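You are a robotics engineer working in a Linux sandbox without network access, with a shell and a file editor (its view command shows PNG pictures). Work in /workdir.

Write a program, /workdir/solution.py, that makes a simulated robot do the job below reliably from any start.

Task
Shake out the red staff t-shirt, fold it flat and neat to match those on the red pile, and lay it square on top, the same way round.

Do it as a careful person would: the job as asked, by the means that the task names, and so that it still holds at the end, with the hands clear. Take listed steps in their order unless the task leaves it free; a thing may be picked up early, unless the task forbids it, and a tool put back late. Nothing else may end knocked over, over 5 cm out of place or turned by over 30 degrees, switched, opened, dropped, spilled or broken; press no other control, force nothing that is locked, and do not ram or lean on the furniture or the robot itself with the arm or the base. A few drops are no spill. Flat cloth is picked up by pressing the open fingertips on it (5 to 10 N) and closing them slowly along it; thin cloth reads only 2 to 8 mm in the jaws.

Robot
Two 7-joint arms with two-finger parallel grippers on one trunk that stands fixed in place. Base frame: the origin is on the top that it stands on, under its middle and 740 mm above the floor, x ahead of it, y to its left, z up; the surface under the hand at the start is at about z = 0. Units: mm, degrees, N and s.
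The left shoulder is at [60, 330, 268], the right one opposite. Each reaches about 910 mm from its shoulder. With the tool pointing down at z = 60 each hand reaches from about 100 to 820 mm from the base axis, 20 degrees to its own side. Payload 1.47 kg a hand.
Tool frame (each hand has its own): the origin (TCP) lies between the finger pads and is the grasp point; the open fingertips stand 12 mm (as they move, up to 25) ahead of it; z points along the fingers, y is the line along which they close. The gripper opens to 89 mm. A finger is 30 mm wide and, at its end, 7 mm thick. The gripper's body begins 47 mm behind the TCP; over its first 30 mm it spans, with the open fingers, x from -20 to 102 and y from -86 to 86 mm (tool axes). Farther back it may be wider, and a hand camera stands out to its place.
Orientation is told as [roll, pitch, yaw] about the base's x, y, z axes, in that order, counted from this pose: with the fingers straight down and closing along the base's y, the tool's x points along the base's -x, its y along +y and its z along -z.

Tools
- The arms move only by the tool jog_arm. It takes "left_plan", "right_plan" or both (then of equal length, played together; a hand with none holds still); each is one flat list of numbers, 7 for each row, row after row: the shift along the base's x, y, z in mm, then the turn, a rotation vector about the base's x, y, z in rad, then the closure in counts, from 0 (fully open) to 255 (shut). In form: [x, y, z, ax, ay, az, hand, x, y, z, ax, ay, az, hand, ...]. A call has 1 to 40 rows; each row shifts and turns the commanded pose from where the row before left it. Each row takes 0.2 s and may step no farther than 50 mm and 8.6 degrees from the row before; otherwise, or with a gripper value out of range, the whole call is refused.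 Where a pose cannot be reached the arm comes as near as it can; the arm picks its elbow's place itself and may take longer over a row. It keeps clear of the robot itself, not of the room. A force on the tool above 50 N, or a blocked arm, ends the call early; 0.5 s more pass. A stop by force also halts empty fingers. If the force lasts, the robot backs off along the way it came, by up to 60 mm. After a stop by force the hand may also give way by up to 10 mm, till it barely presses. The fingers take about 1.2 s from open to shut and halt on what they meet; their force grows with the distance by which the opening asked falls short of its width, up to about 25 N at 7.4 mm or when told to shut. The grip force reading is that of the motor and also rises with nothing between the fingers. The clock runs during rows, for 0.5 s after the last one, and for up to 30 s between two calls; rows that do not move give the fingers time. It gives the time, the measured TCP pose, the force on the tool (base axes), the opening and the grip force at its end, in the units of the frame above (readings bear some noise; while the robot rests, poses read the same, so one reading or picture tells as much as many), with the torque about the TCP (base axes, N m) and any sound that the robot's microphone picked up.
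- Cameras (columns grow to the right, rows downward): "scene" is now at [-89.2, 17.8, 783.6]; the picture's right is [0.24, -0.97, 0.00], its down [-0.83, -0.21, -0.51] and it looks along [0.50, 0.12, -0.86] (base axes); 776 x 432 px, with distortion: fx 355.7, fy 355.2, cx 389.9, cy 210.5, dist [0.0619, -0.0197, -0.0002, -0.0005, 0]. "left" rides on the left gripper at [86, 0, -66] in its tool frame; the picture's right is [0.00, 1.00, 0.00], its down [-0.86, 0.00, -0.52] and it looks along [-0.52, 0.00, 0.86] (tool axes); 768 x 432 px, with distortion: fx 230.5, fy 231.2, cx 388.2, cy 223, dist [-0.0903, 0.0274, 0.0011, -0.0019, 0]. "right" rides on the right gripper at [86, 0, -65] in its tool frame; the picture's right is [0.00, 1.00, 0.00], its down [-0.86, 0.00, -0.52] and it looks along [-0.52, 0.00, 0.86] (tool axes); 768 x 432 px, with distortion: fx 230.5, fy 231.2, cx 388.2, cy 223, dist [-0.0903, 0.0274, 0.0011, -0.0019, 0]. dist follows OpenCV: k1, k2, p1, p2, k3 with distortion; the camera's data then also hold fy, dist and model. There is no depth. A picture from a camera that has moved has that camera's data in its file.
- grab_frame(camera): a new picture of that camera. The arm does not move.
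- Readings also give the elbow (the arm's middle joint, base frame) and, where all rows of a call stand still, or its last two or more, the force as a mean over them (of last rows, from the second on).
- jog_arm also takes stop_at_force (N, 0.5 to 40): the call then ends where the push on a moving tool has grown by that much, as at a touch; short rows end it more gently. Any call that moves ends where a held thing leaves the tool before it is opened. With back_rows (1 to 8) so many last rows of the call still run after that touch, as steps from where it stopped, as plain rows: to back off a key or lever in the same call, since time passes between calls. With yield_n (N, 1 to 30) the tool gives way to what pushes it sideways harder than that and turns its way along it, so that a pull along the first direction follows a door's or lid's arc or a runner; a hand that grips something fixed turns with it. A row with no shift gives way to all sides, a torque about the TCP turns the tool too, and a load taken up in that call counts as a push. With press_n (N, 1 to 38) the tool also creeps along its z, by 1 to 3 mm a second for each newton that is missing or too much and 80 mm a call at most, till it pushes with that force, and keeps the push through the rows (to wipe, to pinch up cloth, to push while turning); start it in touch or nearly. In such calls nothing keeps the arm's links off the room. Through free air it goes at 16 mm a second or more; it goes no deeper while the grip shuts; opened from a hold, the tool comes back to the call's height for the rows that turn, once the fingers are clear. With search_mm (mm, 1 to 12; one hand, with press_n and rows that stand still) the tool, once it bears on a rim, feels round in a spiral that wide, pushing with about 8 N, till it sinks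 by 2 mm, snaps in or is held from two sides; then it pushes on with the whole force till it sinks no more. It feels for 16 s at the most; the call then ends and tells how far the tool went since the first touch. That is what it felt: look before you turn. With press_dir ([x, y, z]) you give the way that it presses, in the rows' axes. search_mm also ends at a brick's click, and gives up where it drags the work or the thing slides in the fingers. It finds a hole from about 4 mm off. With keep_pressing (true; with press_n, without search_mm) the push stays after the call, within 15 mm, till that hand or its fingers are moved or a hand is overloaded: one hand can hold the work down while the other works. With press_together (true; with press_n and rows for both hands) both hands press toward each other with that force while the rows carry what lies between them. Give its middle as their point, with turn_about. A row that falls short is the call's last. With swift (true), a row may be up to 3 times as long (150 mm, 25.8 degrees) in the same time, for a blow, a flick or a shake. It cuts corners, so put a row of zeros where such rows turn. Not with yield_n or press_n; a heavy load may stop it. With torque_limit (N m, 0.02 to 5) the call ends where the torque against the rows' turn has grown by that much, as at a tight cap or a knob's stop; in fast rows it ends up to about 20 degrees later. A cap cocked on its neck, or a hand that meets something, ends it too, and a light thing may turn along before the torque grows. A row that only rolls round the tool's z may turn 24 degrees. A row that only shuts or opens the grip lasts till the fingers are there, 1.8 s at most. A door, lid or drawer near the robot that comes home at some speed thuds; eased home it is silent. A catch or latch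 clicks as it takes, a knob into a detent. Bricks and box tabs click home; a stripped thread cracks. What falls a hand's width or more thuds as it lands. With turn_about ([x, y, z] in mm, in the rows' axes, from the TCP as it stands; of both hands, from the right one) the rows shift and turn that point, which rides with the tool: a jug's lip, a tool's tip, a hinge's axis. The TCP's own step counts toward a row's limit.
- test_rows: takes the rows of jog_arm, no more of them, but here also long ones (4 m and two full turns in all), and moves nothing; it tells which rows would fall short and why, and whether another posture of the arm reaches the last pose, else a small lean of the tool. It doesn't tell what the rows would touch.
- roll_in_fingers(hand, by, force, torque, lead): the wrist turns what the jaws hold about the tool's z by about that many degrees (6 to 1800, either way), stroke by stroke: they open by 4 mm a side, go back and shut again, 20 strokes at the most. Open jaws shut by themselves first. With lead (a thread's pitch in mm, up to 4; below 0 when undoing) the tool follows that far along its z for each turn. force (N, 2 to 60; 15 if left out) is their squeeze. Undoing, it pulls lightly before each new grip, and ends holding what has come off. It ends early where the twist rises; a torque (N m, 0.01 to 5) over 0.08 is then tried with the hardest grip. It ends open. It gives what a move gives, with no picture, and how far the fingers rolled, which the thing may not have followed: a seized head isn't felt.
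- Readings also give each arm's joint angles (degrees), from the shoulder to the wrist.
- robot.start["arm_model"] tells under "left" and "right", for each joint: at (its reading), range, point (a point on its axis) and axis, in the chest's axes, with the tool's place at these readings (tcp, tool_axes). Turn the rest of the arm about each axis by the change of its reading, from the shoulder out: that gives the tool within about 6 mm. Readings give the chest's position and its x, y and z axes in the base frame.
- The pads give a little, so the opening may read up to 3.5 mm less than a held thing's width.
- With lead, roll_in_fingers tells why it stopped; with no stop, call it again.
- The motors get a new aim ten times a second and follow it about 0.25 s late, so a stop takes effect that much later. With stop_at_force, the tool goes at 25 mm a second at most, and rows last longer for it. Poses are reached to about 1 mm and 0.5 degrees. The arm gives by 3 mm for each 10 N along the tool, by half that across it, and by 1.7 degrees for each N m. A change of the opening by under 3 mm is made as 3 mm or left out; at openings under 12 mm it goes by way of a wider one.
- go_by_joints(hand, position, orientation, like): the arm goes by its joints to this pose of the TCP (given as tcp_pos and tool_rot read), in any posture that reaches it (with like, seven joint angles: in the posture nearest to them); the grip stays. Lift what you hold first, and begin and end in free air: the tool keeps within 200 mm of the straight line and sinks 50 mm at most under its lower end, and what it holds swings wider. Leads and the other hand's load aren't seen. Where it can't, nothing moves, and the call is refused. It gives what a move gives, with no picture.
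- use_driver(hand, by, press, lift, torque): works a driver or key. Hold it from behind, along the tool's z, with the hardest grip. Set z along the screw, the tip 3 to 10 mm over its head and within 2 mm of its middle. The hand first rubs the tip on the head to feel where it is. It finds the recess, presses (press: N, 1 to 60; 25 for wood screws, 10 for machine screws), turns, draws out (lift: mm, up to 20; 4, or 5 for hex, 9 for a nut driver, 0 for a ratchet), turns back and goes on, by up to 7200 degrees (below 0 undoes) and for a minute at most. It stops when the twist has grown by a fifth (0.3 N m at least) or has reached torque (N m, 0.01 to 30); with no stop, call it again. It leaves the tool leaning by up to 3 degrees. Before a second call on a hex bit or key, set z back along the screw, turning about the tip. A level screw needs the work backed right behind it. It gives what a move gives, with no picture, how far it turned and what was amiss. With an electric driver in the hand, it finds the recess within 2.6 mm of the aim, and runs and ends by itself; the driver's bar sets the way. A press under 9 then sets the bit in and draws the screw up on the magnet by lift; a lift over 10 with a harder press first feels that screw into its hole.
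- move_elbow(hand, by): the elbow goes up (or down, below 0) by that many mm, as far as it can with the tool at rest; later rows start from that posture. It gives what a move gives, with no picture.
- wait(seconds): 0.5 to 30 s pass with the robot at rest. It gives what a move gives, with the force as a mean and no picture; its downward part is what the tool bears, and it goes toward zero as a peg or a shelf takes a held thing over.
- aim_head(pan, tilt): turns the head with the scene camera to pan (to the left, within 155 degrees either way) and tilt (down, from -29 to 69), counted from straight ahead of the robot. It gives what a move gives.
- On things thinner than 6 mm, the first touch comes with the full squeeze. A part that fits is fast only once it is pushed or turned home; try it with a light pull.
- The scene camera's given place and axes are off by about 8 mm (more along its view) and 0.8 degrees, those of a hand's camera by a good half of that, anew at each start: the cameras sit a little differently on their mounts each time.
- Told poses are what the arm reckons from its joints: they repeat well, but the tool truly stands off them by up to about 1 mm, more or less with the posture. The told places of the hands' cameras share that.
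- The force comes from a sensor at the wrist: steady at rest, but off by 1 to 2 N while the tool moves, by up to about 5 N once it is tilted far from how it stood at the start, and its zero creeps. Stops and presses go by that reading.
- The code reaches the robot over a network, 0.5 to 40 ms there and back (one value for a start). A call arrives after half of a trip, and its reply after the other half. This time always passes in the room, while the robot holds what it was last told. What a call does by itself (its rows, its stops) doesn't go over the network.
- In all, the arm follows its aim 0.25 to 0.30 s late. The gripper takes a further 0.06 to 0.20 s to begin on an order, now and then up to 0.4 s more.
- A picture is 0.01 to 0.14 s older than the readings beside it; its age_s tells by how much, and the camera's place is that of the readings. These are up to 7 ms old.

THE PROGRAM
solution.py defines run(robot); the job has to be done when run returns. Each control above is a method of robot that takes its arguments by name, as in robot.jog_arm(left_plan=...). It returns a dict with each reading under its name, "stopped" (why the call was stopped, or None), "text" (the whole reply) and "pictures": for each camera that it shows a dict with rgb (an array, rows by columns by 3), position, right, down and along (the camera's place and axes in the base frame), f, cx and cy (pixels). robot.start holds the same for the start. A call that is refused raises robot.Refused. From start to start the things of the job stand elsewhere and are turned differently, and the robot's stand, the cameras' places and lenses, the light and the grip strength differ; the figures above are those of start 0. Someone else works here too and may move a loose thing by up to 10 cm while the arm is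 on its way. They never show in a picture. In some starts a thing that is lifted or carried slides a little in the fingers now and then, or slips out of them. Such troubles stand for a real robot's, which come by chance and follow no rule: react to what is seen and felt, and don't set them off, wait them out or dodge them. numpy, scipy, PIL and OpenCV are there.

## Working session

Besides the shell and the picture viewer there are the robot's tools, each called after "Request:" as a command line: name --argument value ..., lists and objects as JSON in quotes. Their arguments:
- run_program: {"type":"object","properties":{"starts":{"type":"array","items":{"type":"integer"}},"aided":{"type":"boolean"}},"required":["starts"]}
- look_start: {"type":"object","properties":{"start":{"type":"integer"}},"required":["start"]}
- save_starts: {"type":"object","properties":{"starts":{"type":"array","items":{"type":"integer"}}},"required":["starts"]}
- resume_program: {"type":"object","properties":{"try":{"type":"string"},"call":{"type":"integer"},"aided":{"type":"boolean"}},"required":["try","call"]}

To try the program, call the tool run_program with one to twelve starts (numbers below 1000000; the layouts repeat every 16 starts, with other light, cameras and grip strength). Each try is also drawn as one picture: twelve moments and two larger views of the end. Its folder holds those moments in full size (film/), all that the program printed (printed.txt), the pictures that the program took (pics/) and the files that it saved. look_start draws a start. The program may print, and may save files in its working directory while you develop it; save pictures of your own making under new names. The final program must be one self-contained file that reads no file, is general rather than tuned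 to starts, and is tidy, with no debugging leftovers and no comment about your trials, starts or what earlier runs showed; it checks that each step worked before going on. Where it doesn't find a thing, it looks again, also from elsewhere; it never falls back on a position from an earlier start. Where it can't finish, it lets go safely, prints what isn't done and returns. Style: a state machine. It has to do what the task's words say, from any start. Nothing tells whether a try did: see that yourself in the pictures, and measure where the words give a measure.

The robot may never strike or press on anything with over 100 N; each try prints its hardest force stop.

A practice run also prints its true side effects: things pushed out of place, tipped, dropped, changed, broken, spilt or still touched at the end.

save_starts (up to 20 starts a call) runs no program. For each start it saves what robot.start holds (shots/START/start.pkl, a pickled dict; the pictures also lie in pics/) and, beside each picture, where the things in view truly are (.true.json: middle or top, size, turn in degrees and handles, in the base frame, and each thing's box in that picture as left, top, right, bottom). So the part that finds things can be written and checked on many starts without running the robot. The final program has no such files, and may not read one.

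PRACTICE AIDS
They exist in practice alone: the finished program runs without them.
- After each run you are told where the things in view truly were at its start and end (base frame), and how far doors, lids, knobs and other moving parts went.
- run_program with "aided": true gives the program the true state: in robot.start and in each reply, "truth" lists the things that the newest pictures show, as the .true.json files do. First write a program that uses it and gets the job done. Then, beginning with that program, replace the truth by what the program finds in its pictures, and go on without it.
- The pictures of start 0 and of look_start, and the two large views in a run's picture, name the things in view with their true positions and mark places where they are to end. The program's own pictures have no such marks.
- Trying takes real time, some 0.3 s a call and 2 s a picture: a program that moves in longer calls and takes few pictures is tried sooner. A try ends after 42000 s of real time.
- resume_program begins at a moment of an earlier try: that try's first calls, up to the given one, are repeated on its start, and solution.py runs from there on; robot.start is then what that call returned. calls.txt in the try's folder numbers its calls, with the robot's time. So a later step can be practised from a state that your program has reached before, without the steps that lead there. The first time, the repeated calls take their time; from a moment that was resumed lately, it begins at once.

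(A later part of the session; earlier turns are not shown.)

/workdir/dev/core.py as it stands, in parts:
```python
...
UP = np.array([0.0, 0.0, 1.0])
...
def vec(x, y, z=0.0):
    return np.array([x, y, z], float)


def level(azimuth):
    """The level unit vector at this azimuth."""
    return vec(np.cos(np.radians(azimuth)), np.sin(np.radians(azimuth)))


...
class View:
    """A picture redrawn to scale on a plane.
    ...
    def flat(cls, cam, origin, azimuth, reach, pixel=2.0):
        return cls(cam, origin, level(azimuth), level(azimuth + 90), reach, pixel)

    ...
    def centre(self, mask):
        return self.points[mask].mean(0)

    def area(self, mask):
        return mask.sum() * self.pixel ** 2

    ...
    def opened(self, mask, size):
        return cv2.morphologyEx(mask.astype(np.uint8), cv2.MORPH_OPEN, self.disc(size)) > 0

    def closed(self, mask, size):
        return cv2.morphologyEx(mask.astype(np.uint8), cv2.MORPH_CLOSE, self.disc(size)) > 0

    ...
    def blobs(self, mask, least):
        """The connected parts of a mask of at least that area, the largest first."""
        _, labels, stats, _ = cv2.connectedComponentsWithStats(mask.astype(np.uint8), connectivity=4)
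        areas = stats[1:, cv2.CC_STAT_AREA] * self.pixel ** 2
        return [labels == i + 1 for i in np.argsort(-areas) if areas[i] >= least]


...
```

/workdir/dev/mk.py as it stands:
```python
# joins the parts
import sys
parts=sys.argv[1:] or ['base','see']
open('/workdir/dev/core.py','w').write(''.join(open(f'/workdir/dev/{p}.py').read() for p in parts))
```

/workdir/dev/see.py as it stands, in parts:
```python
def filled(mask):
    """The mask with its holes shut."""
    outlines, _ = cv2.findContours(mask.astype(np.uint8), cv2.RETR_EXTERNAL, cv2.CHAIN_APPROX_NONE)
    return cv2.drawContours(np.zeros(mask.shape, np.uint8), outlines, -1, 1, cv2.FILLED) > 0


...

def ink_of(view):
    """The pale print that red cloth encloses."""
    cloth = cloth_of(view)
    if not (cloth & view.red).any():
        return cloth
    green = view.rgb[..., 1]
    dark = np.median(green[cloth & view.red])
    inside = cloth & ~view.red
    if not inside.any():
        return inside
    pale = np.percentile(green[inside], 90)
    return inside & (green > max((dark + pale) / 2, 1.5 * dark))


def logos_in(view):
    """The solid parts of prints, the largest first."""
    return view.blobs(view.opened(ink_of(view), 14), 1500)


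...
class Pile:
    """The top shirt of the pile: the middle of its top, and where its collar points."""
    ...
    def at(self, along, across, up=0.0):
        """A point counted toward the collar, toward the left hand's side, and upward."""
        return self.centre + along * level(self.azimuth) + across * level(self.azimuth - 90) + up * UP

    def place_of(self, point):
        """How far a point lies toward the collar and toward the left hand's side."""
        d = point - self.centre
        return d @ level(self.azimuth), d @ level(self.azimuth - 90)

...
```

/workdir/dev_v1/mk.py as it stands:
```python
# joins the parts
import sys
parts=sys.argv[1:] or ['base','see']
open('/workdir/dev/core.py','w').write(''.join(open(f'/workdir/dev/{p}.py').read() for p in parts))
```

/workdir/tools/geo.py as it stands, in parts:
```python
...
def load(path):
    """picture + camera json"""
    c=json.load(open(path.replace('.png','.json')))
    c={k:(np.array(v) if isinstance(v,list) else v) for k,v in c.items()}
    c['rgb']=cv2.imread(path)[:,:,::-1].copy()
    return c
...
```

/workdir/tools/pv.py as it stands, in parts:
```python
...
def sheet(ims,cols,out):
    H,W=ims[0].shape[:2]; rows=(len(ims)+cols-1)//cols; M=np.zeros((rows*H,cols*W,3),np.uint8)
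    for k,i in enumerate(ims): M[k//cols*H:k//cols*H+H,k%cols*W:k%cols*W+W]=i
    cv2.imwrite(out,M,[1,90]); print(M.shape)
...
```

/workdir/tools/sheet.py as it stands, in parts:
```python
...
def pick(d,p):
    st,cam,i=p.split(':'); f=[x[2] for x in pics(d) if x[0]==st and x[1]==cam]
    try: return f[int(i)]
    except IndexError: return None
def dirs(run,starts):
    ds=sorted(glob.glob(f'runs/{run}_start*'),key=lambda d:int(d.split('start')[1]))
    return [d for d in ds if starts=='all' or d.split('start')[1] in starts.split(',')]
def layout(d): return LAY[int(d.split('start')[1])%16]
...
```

View /workdir/viz/b.png

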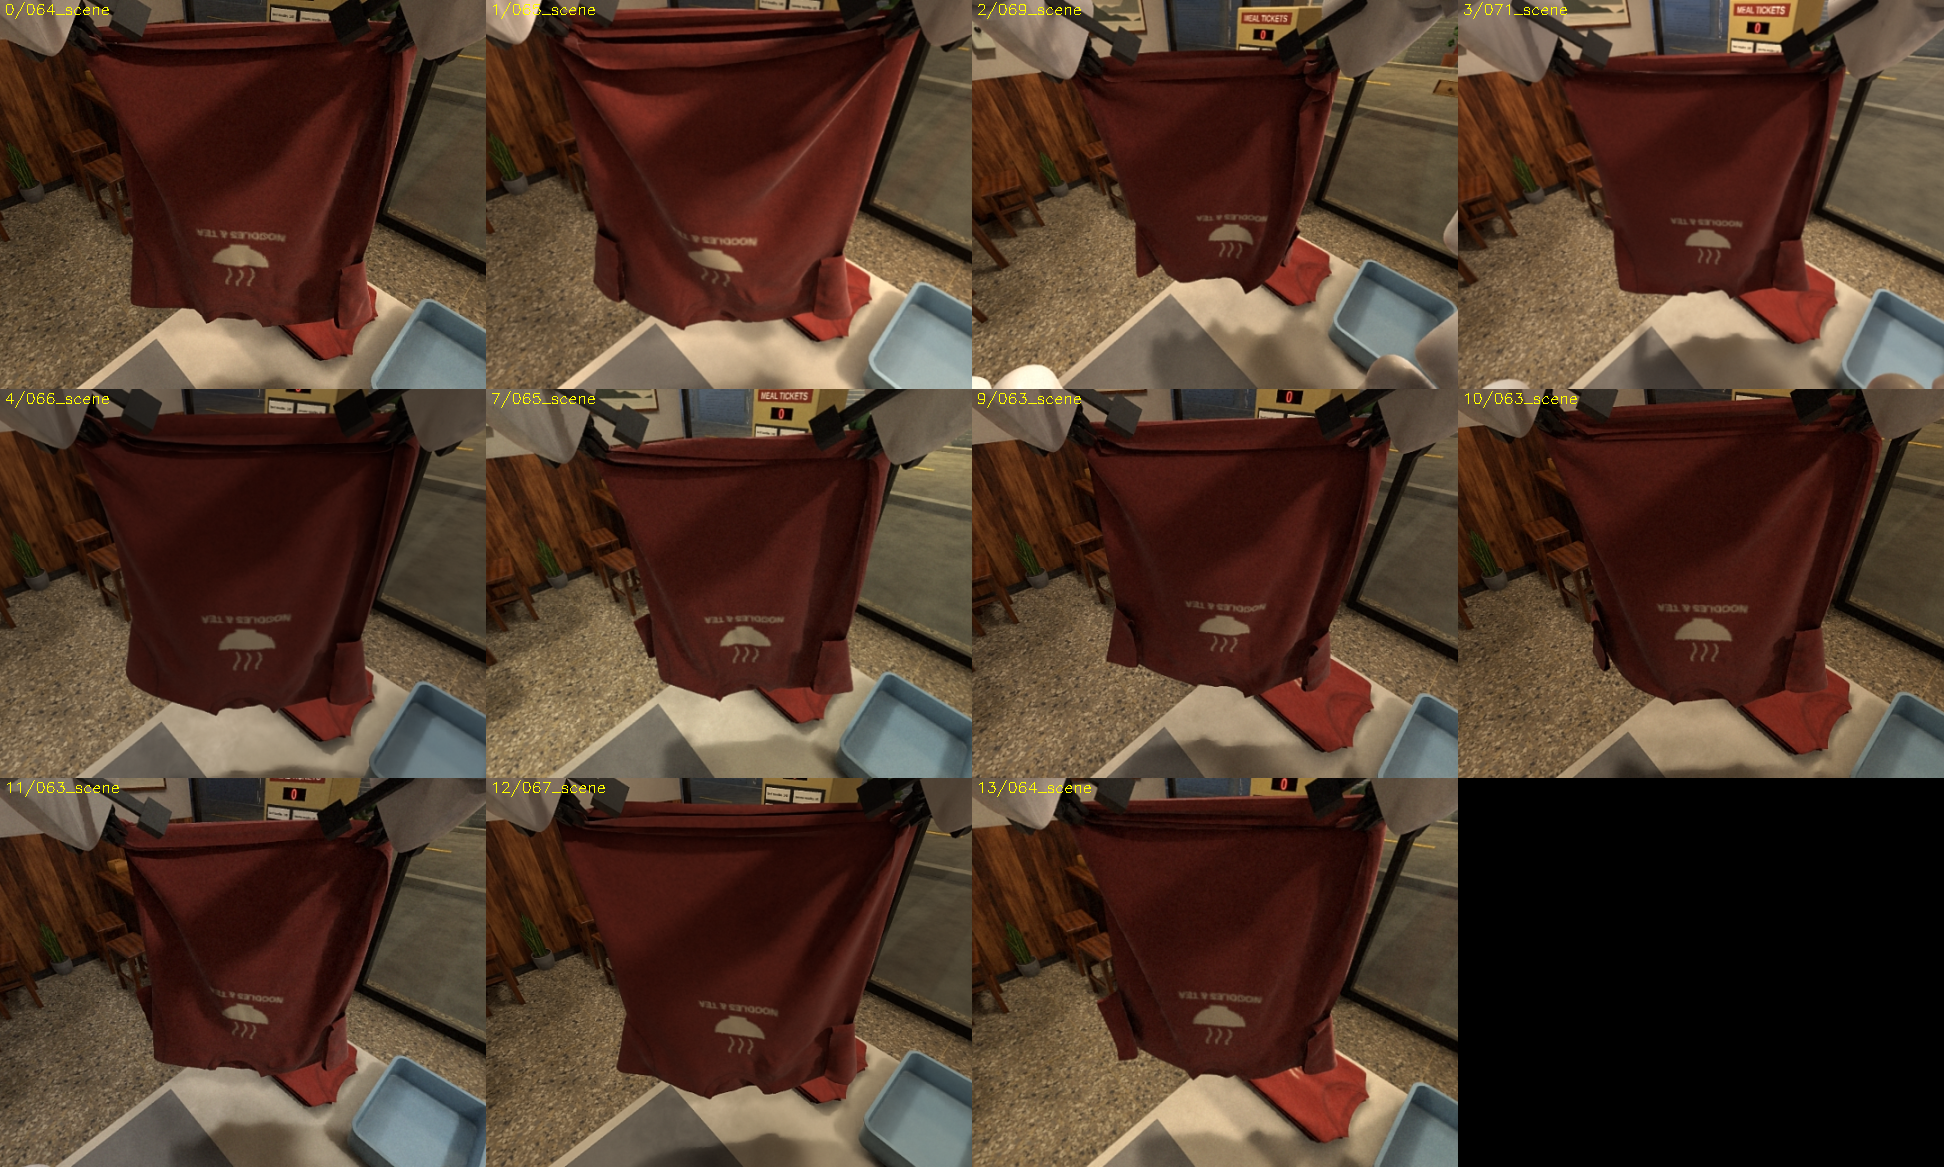

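View /workdir/viz/c.png

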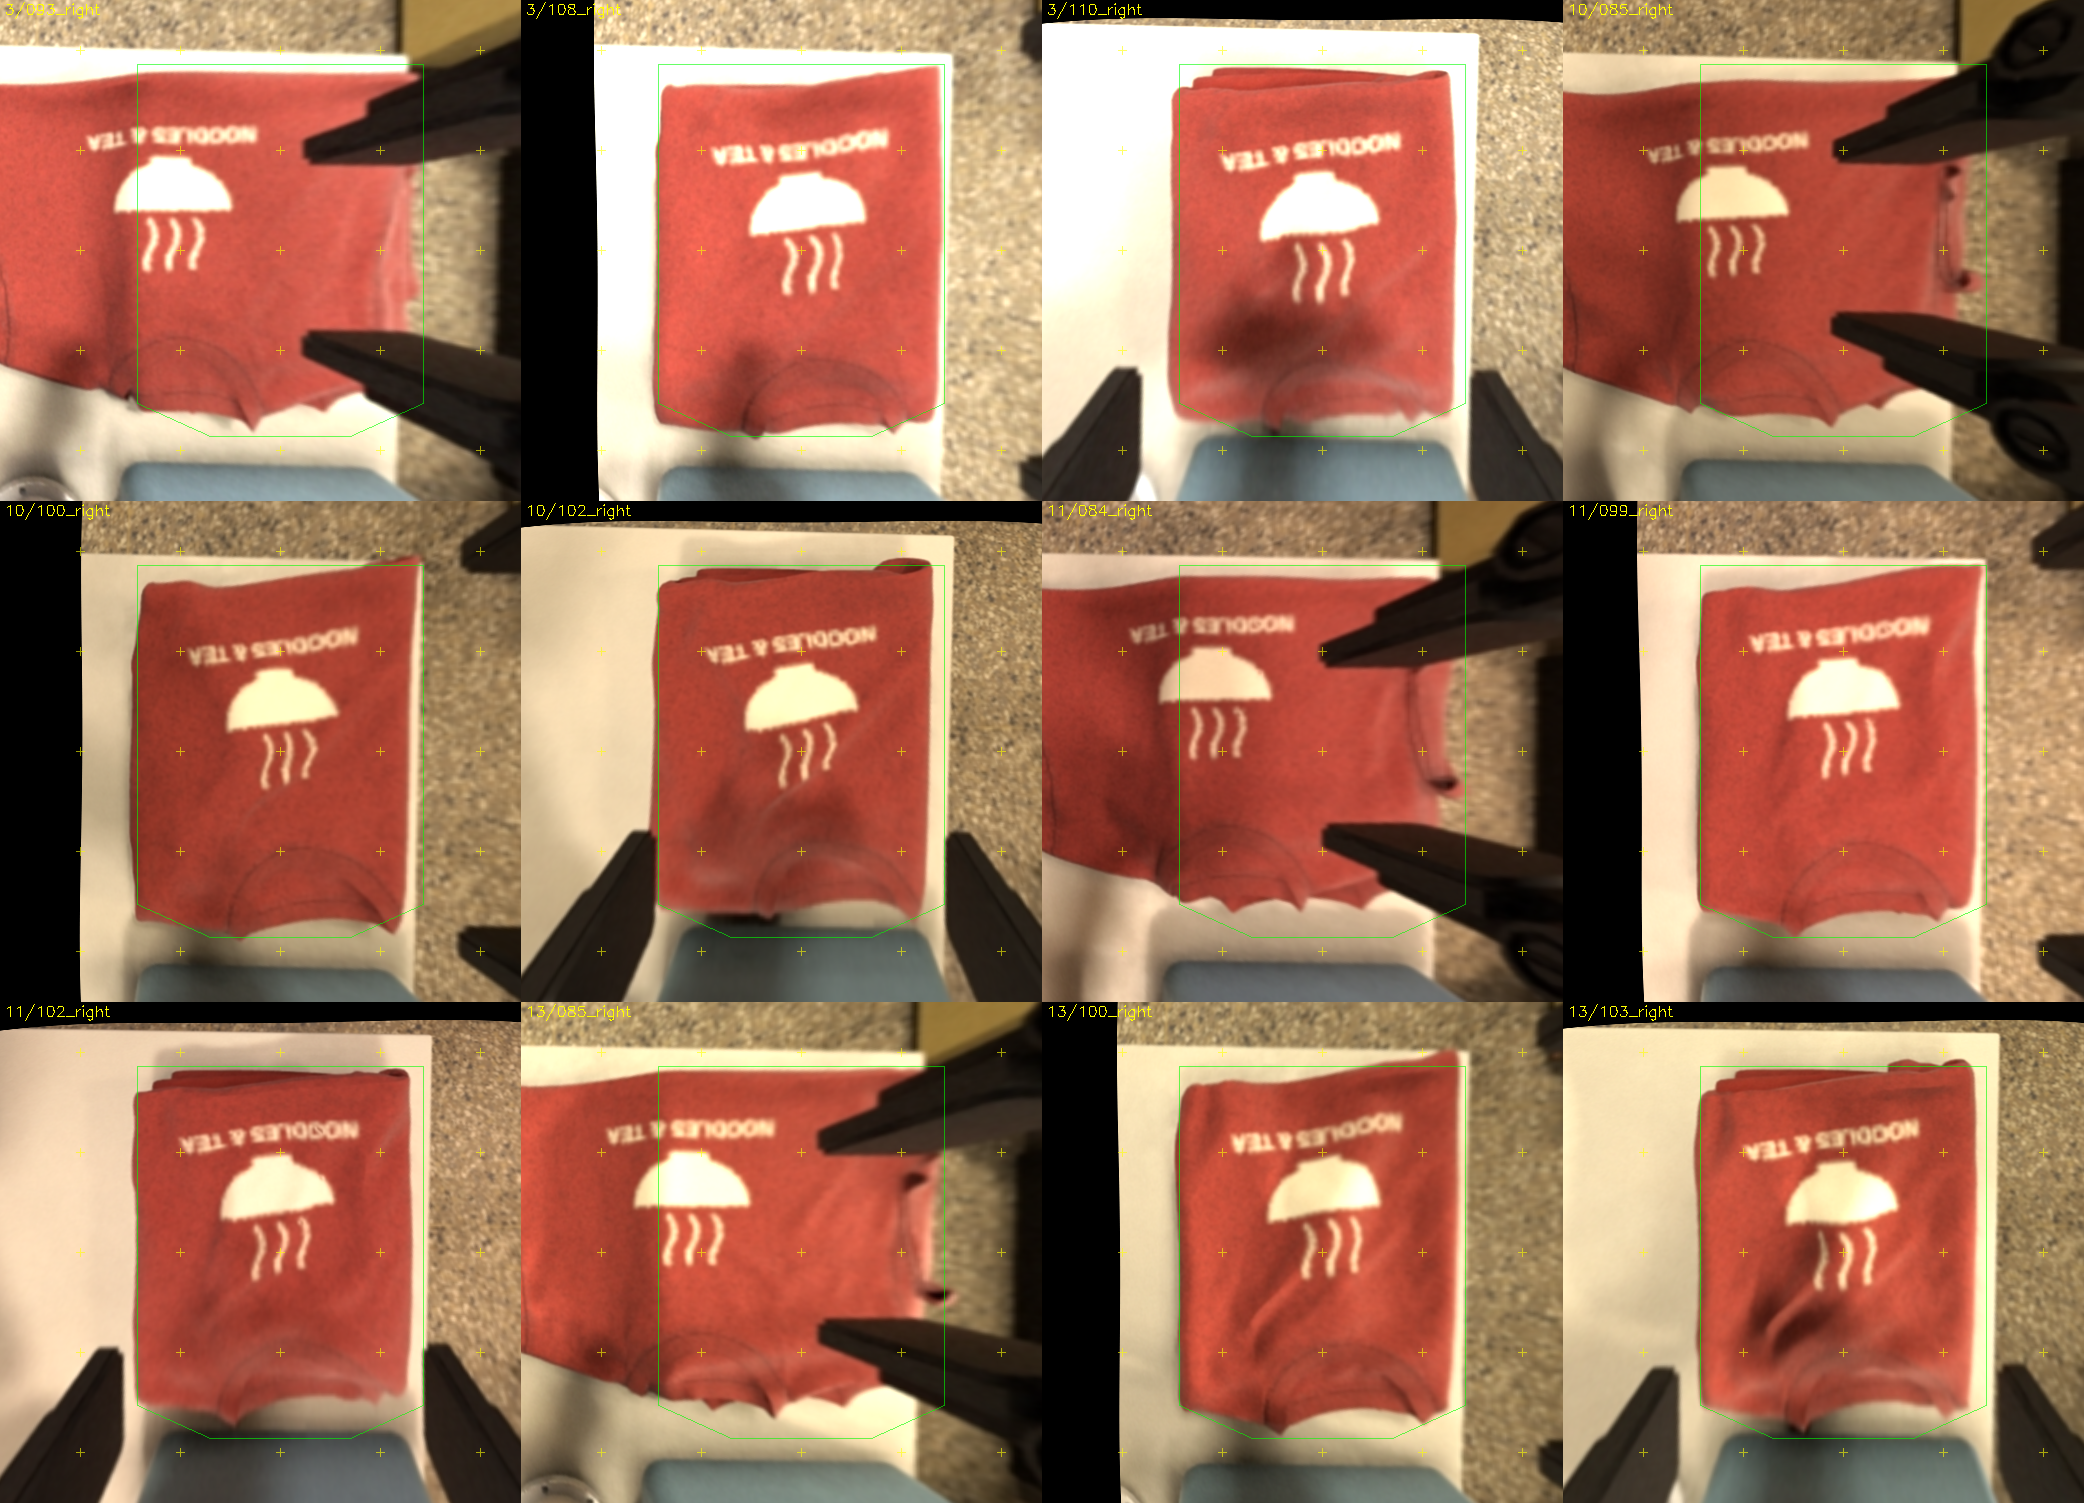

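```bash
cd /workdir && cat tools/pv.py tools/geo.py | head -90; grep -n -A12 '== shake_out' runs/022_start0/log.txt | cut -c1-220; python tools/sheet.py viz/b.png 4 raw 1.0 200,0,700,432 022 3,10,11,13 fold_sides:scene:0
```

```text
import sys,glob,cv2,numpy as np
sys.path[:0]=['/workdir/tools','/workdir/dev']
from geo import load
from x import *
# usage: pv.py out cols z layout|x,y,az scale reachS,reachT[,offT] files...   view in pile axes (collar down), pile outline drawn
def pv(g,z,pc,sc=1.5,reach=(250,230,0)):
    c=load(g); P=Pile(vec(pc[0],pc[1],z),pc[2] if len(pc)>2 else 226.,372,286,None); o=reach[2] if len(reach)>2 else 0
    v=View(c,P.at(0,o),level(P.azimuth),-level(P.azimuth-90),reach[:2],1/sc)
    im=np.clip((v.rgb-4)*1.25,0,255).astype(np.uint8)[:,:,::-1].copy()
    px=lambda s,t:(int((reach[1]-t+o)*sc),int((reach[0]+s)*sc))
    ov=im.copy(); cv2.polylines(ov,[np.array([px(-186,143),px(-186,-143),px(153,-143),px(186,-70),px(186,70),px(153,143)])],True,(0,255,0),1)
    for s in range(-200,201,100):
        for t in range(-200,501,100): cv2.drawMarker(ov,px(s,t),(0,255,255),0,8)
    im=cv2.addWeighted(im,.4,ov,.6,0); p=g.split('/')
    cv2.putText(im,p[1].split('start')[-1]+'/'+p[-1][:-4],(4,14),0,0.5,(0,255,255),1); return im
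def sheet(ims,cols,out):
    H,W=ims[0].shape[:2]; rows=(len(ims)+cols-1)//cols; M=np.zeros((rows*H,cols*W,3),np.uint8)
    for k,i in enumerate(ims): M[k//cols*H:k//cols*H+H,k%cols*W:k%cols*W+W]=i
    cv2.imwrite(out,M,[1,90]); print(M.shape)
if __name__=='__main__':
    out,cols,z,lay,sc,reach=sys.argv[1:7]
    pc=PC[lay] if lay in PC else list(map(float,lay.split(',')))
    sheet([pv(g,float(z),pc,float(sc),tuple(map(int,reach.split(',')))) for a in sys.argv[7:] for g in sorted(glob.glob(a))],int(cols),out)
import numpy as np, cv2, json, pickle
def load(path):
    """picture + camera json"""
    c=json.load(open(path.replace('.png','.json')))
    c={k:(np.array(v) if isinstance(v,list) else v) for k,v in c.items()}
    c['rgb']=cv2.imread(path)[:,:,::-1].copy()
    return c
def project(c,P):
    P=np.asarray(P,float); d=P-c['position']
    x=d@c['right']; y=d@c['down']; z=d@c['along']
    zz=np.where(z>1,z,1)
    x=x/zz; y=y/zz
    k1,k2,p1,p2,k3=c['dist']
    r2=x*x+y*y
    g=1+k1*r2+k2*r2*r2+k3*r2**3
    xd=x*g+2*p1*x*y+p2*(r2+2*x*x); yd=y*g+p1*(r2+2*y*y)+2*p2*x*y
    u=c['f']*xd+c['cx']; v=c['fy']*yd+c['cy']
    lim=2.2 if k1>0 else 6.0
    bad=(z<=1)|(r2>lim)
    return np.stack([np.where(bad,-1e4,u),np.where(bad,-1e4,v)],-1)
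def rays(c,uv):
    uv=np.asarray(uv,float).reshape(-1,1,2)
    K=np.array([[c['f'],0,c['cx']],[0,c['fy'],c['cy']],[0,0,1]])
    n=cv2.undistortPointsIter(uv,K,np.array(c['dist'],float),None,None,(3,50,1e-8)).reshape(-1,2)
    d=n[:,:1]*c['right']+n[:,1:]*c['down']+c['along']
    return d/np.linalg.norm(d,axis=1,keepdims=True)
def onplane(c,uv,z=0):
    d=rays(c,uv); t=(z-c['position'][2])/d[:,2]
    return c['position']+t[:,None]*d
def ortho(c,z=0,x0=-400,x1=900,y0=-800,y1=800,s=0.7,grid=True):
    # picture: up = +x, left = +y
    xs=x1-np.arange(int((x1-x0)*s))/s; ys=y1-np.arange(int((y1-y0)*s))/s
    X,Y=np.meshgrid(xs,ys,indexing='ij')
    uv=project(c,np.stack([X,Y,np.full_like(X,z)],-1)).astype(np.float32)
    im=cv2.remap(c['rgb'][:,:,::-1].copy(),uv[...,0],uv[...,1],cv2.INTER_CUBIC)
    if grid:
        ov=im.copy()
        for x in range(int(np.ceil(x0/100))*100,x1+1,100):
            r=int((x1-x)*s); cv2.line(ov,(0,r),(im.shape[1],r),(0,255,0),1)
        for y in range(int(np.ceil(y0/100))*100,y1+1,100):
            r=int((y1-y)*s); cv2.line(ov,(r,0),(r,im.shape[0]),(0,255,0),1)
        im=cv2.addWeighted(im,0.75,ov,0.25,0)
        for x in range(int(np.ceil(x0/100))*100,x1+1,100):
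            cv2.putText(im,str(x),(2,int((x1-x)*s)+4),0,0.4,(0,255,255),1)
        for y in range(int(np.ceil(y0/100))*100,y1+1,100):
            cv2.putText(im,str(y),(int((y1-y)*s)-12,12),0,0.4,(0,255,255),1)
    return im
63:== shake_out
64-jog t=80.8 L[329, 178, 759][-53, -16, 78] F[-0.6, -3.3, -0.4] w5.9 R[329, -179, 758][52, -16, -78] F[1.8, 3.8, 0.5] w4.5 
65-jog t=83.4 L[330, 178, 758][-53, -16, 78] F[-1.1, -2.7, 0.0] w5.9 R[329, -178, 758][53, -17, -78] F[1.6, 3.4, 0.9] w4.5 
66-aim t=84.6 L[330, 178, 758][-53, -16, 78] F[-1.1, -3.2, -0.2] w5.9 R[329, -178, 757][53, -17, -78] F[1.7, 3.5, 0.7] w4.5 
67-  pic scene own [[330, -158, 747], [330, 162, 749], [428, 165, 266], [308, -213, 219]] neck [377, 7, 139] top 767.0 corners [[348, 228, 240], [320, -250, 228], [351, -265, 224], [421, 218, 410]]
68-open 356 1.0 True
69-== spread
70-jog t=92.2 L[544, 257, 54][0, 0, 117] F[0.4, -1.0, 0.2] w5.6 R[780, 7, 77][32, -26, -31] F[0.6, 0.4, 1.1] w4.5 
71-jog t=94.3 L[543, 257, 174][0, 0, 117] F[-0.5, 0.0, -0.6] w54.0 R[781, 6, 193][31, -25, -30] F[1.8, -0.2, 0.6] w54.0 
72-== fold_in_half
73-jog t=96.6 L[305, 189, 206][0, 0, 117] F[-0.4, 0.4, -0.4] w54.0 R[479, -133, 298][0, 0, -44] F[0.0, -0.3, 0.0] w54.0 
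74-  pic right own [[788, -68, -149], [500, 206, -187], [185, -46, 4], [507, -318, 40]] neck [491, -102, 41] top 74.0 corners [[472, 213, -12], [185, -46, 4], [569, -354, 51], [793, -78, -153]]
75-Traceback (most recent call last):
(432, 2000, 3)
```

View /workdir/viz/b.png

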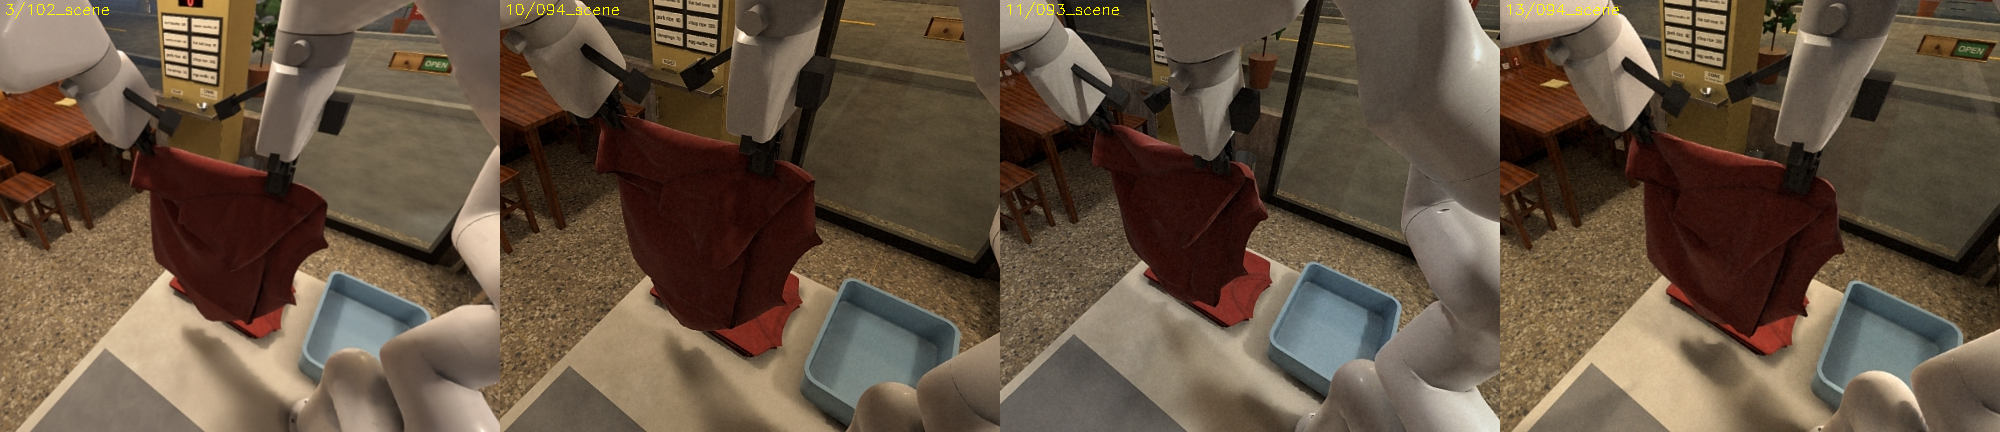

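```bash
cd /workdir && python - <<'E'
import re
s=open('dev/see.py').read()
old=s[s.index('def ink_of'):s.index('def logos_in')]
new='''def ink_of(view):
    """The pale print that red cloth surrounds."""
    cloth = filled(view.closed(view.opened(view.red, 4), 16))
    inside = cloth & view.seen & ~view.red
    for gap in view.blobs(inside, 26000):
        inside &= ~gap
    if not inside.any():
        return inside
    green = view.rgb[..., 1]
    dark = np.median(green[cloth & view.red])
    pale = np.percentile(green[inside], 90)
    return inside & (green > max((dark + pale) / 2, 1.5 * dark))


'''
s=s.replace(old,new)
open('dev/see.py','w').write(s)
E
python dev/mk.py base see arms job
cat > dev/t3.py <<'E'
import sys; sys.path[:0]=['/workdir/tools','/workdir/dev']
from sheet import *
for d in dirs('022','all'):
    f=pick(d,'shake_out:scene:0')
    if not f: continue
    P=Pile(vec(*PC[layout(d)],39),226.,350,275,None)
    L=open(d+'/log.txt').read().split('== shake_out')[1]
    span=int(re.search(r'open (\d+)',L).group(1))
    left,right=vec(330,span/2,758),vec(330,-span/2,758)
    cam=load(f)
    view = View(cam, (left + right) / 2 - 330 * UP+vec(15,0), UP, level(90), (330, 330), 3.0)
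    lg=logos_in(view); a=view.centre(lg[0]); area=view.area(lg[0])
    v=View.flat(load(pick(d,'fold_in_half:right:0')),P.at(10,129),226,(200,220),1.5)
    lg=logos_in(v)
    own=re.search(r'pic scene own (.*) neck (.*) top',L)
    print(d[-7:],span,'hang logo y,z',a[1:].round(),int(area),'neck',own.group(2),'spread',np.round(P.place_of(v.centre(lg[0]))) if lg else None,[int(v.area(b)) for b in lg])
E
python dev/t3.py
```

```text
_start0 356 hang logo y,z [  3. 364.] 4302 neck [377, 7, 139] spread [ 30. 116.] [4243]
_start1 370 hang logo y,z [ 20. 359.] 3438 neck [369, 18, 134] spread None []
_start2 356 hang logo y,z [-39. 387.] 4662 neck [366, -29, 160] spread [19. 66.] [5771]
_start3 384 hang logo y,z [-15. 379.] 4212 neck [367, -23, 131] spread [ 28. 107.] [5314]
_start4 356 hang logo y,z [ -6. 373.] 4500 neck [363, -5, 144] spread [ 15. 117.] [4585]
_start7 356 hang logo y,z [-35. 353.] 5220 neck [377, -47, 130] spread None []
_start9 370 hang logo y,z [-20. 400.] 3897 neck [371, 0, 149] spread [ 25. 119.] [5537]
start10 356 hang logo y,z [ -4. 401.] 4185 neck [369, -12, 151] spread [  5. 121.] [3798]
start11 356 hang logo y,z [ -7. 399.] 3402 neck [384, 14, 146] spread [ 33. 106.] [4378]
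start12 414 hang logo y,z [-19. 373.] 3780 neck [361, -12, 119] spread [ 32. 120.] [3960]
start13 356 hang logo y,z [ -9. 394.] 4491 neck [366, -22, 156] spread [-18. 111.] [4698]
```

```bash
cd /workdir && cat > dev/t3.py <<'E'
import sys; sys.path[:0]=['/workdir/tools','/workdir/dev']
from sheet import *
ims=[]
for d in dirs(sys.argv[1],'all'):
    f=pick(d,'grab:right:0')
    if not f: continue
    L=open(d+'/log.txt').read()
    m=re.search(r'heap \[(.*?)\] \[(.*?)\]\n(.*)',L); mid,spot=[np.array(x.split(),float) for x in m.groups()[:2]]
    w=re.findall(r'w([\d.]+)',m.group(3))[1]
    v=View(load(f),mid,level(0),level(-90),(170,170),1/1.1)
    im=np.clip((v.rgb-4)*1.3,0,255).astype(np.uint8)[::-1,:,::-1].copy()
    px=lambda p:(int((170-(p-mid)[1])*1.1),int((170-(p-mid)[0])*1.1))
    cv2.drawMarker(im,px(spot),(0,255,0),0,14); cv2.drawMarker(im,px(mid),(255,255,0),1,8)
    o=re.search(r'pic right own (.*) neck (.*) top',L[L.index('== grab'):]); 
    if o:
        for k,c in enumerate(eval(o.group(1))+[eval(o.group(2))]): cv2.putText(im,'hHsSN'[k],px(np.array(c,float)),0,0.5,(255,255,255),1)
    cv2.putText(im,d.split('start')[1]+' w'+w,(4,14),0,0.5,(0,255,255),1); ims.append(im)
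sheet(ims,4,'viz/a.png')
E
python dev/t3.py 022
```

```text
(1125, 1500, 3)
```

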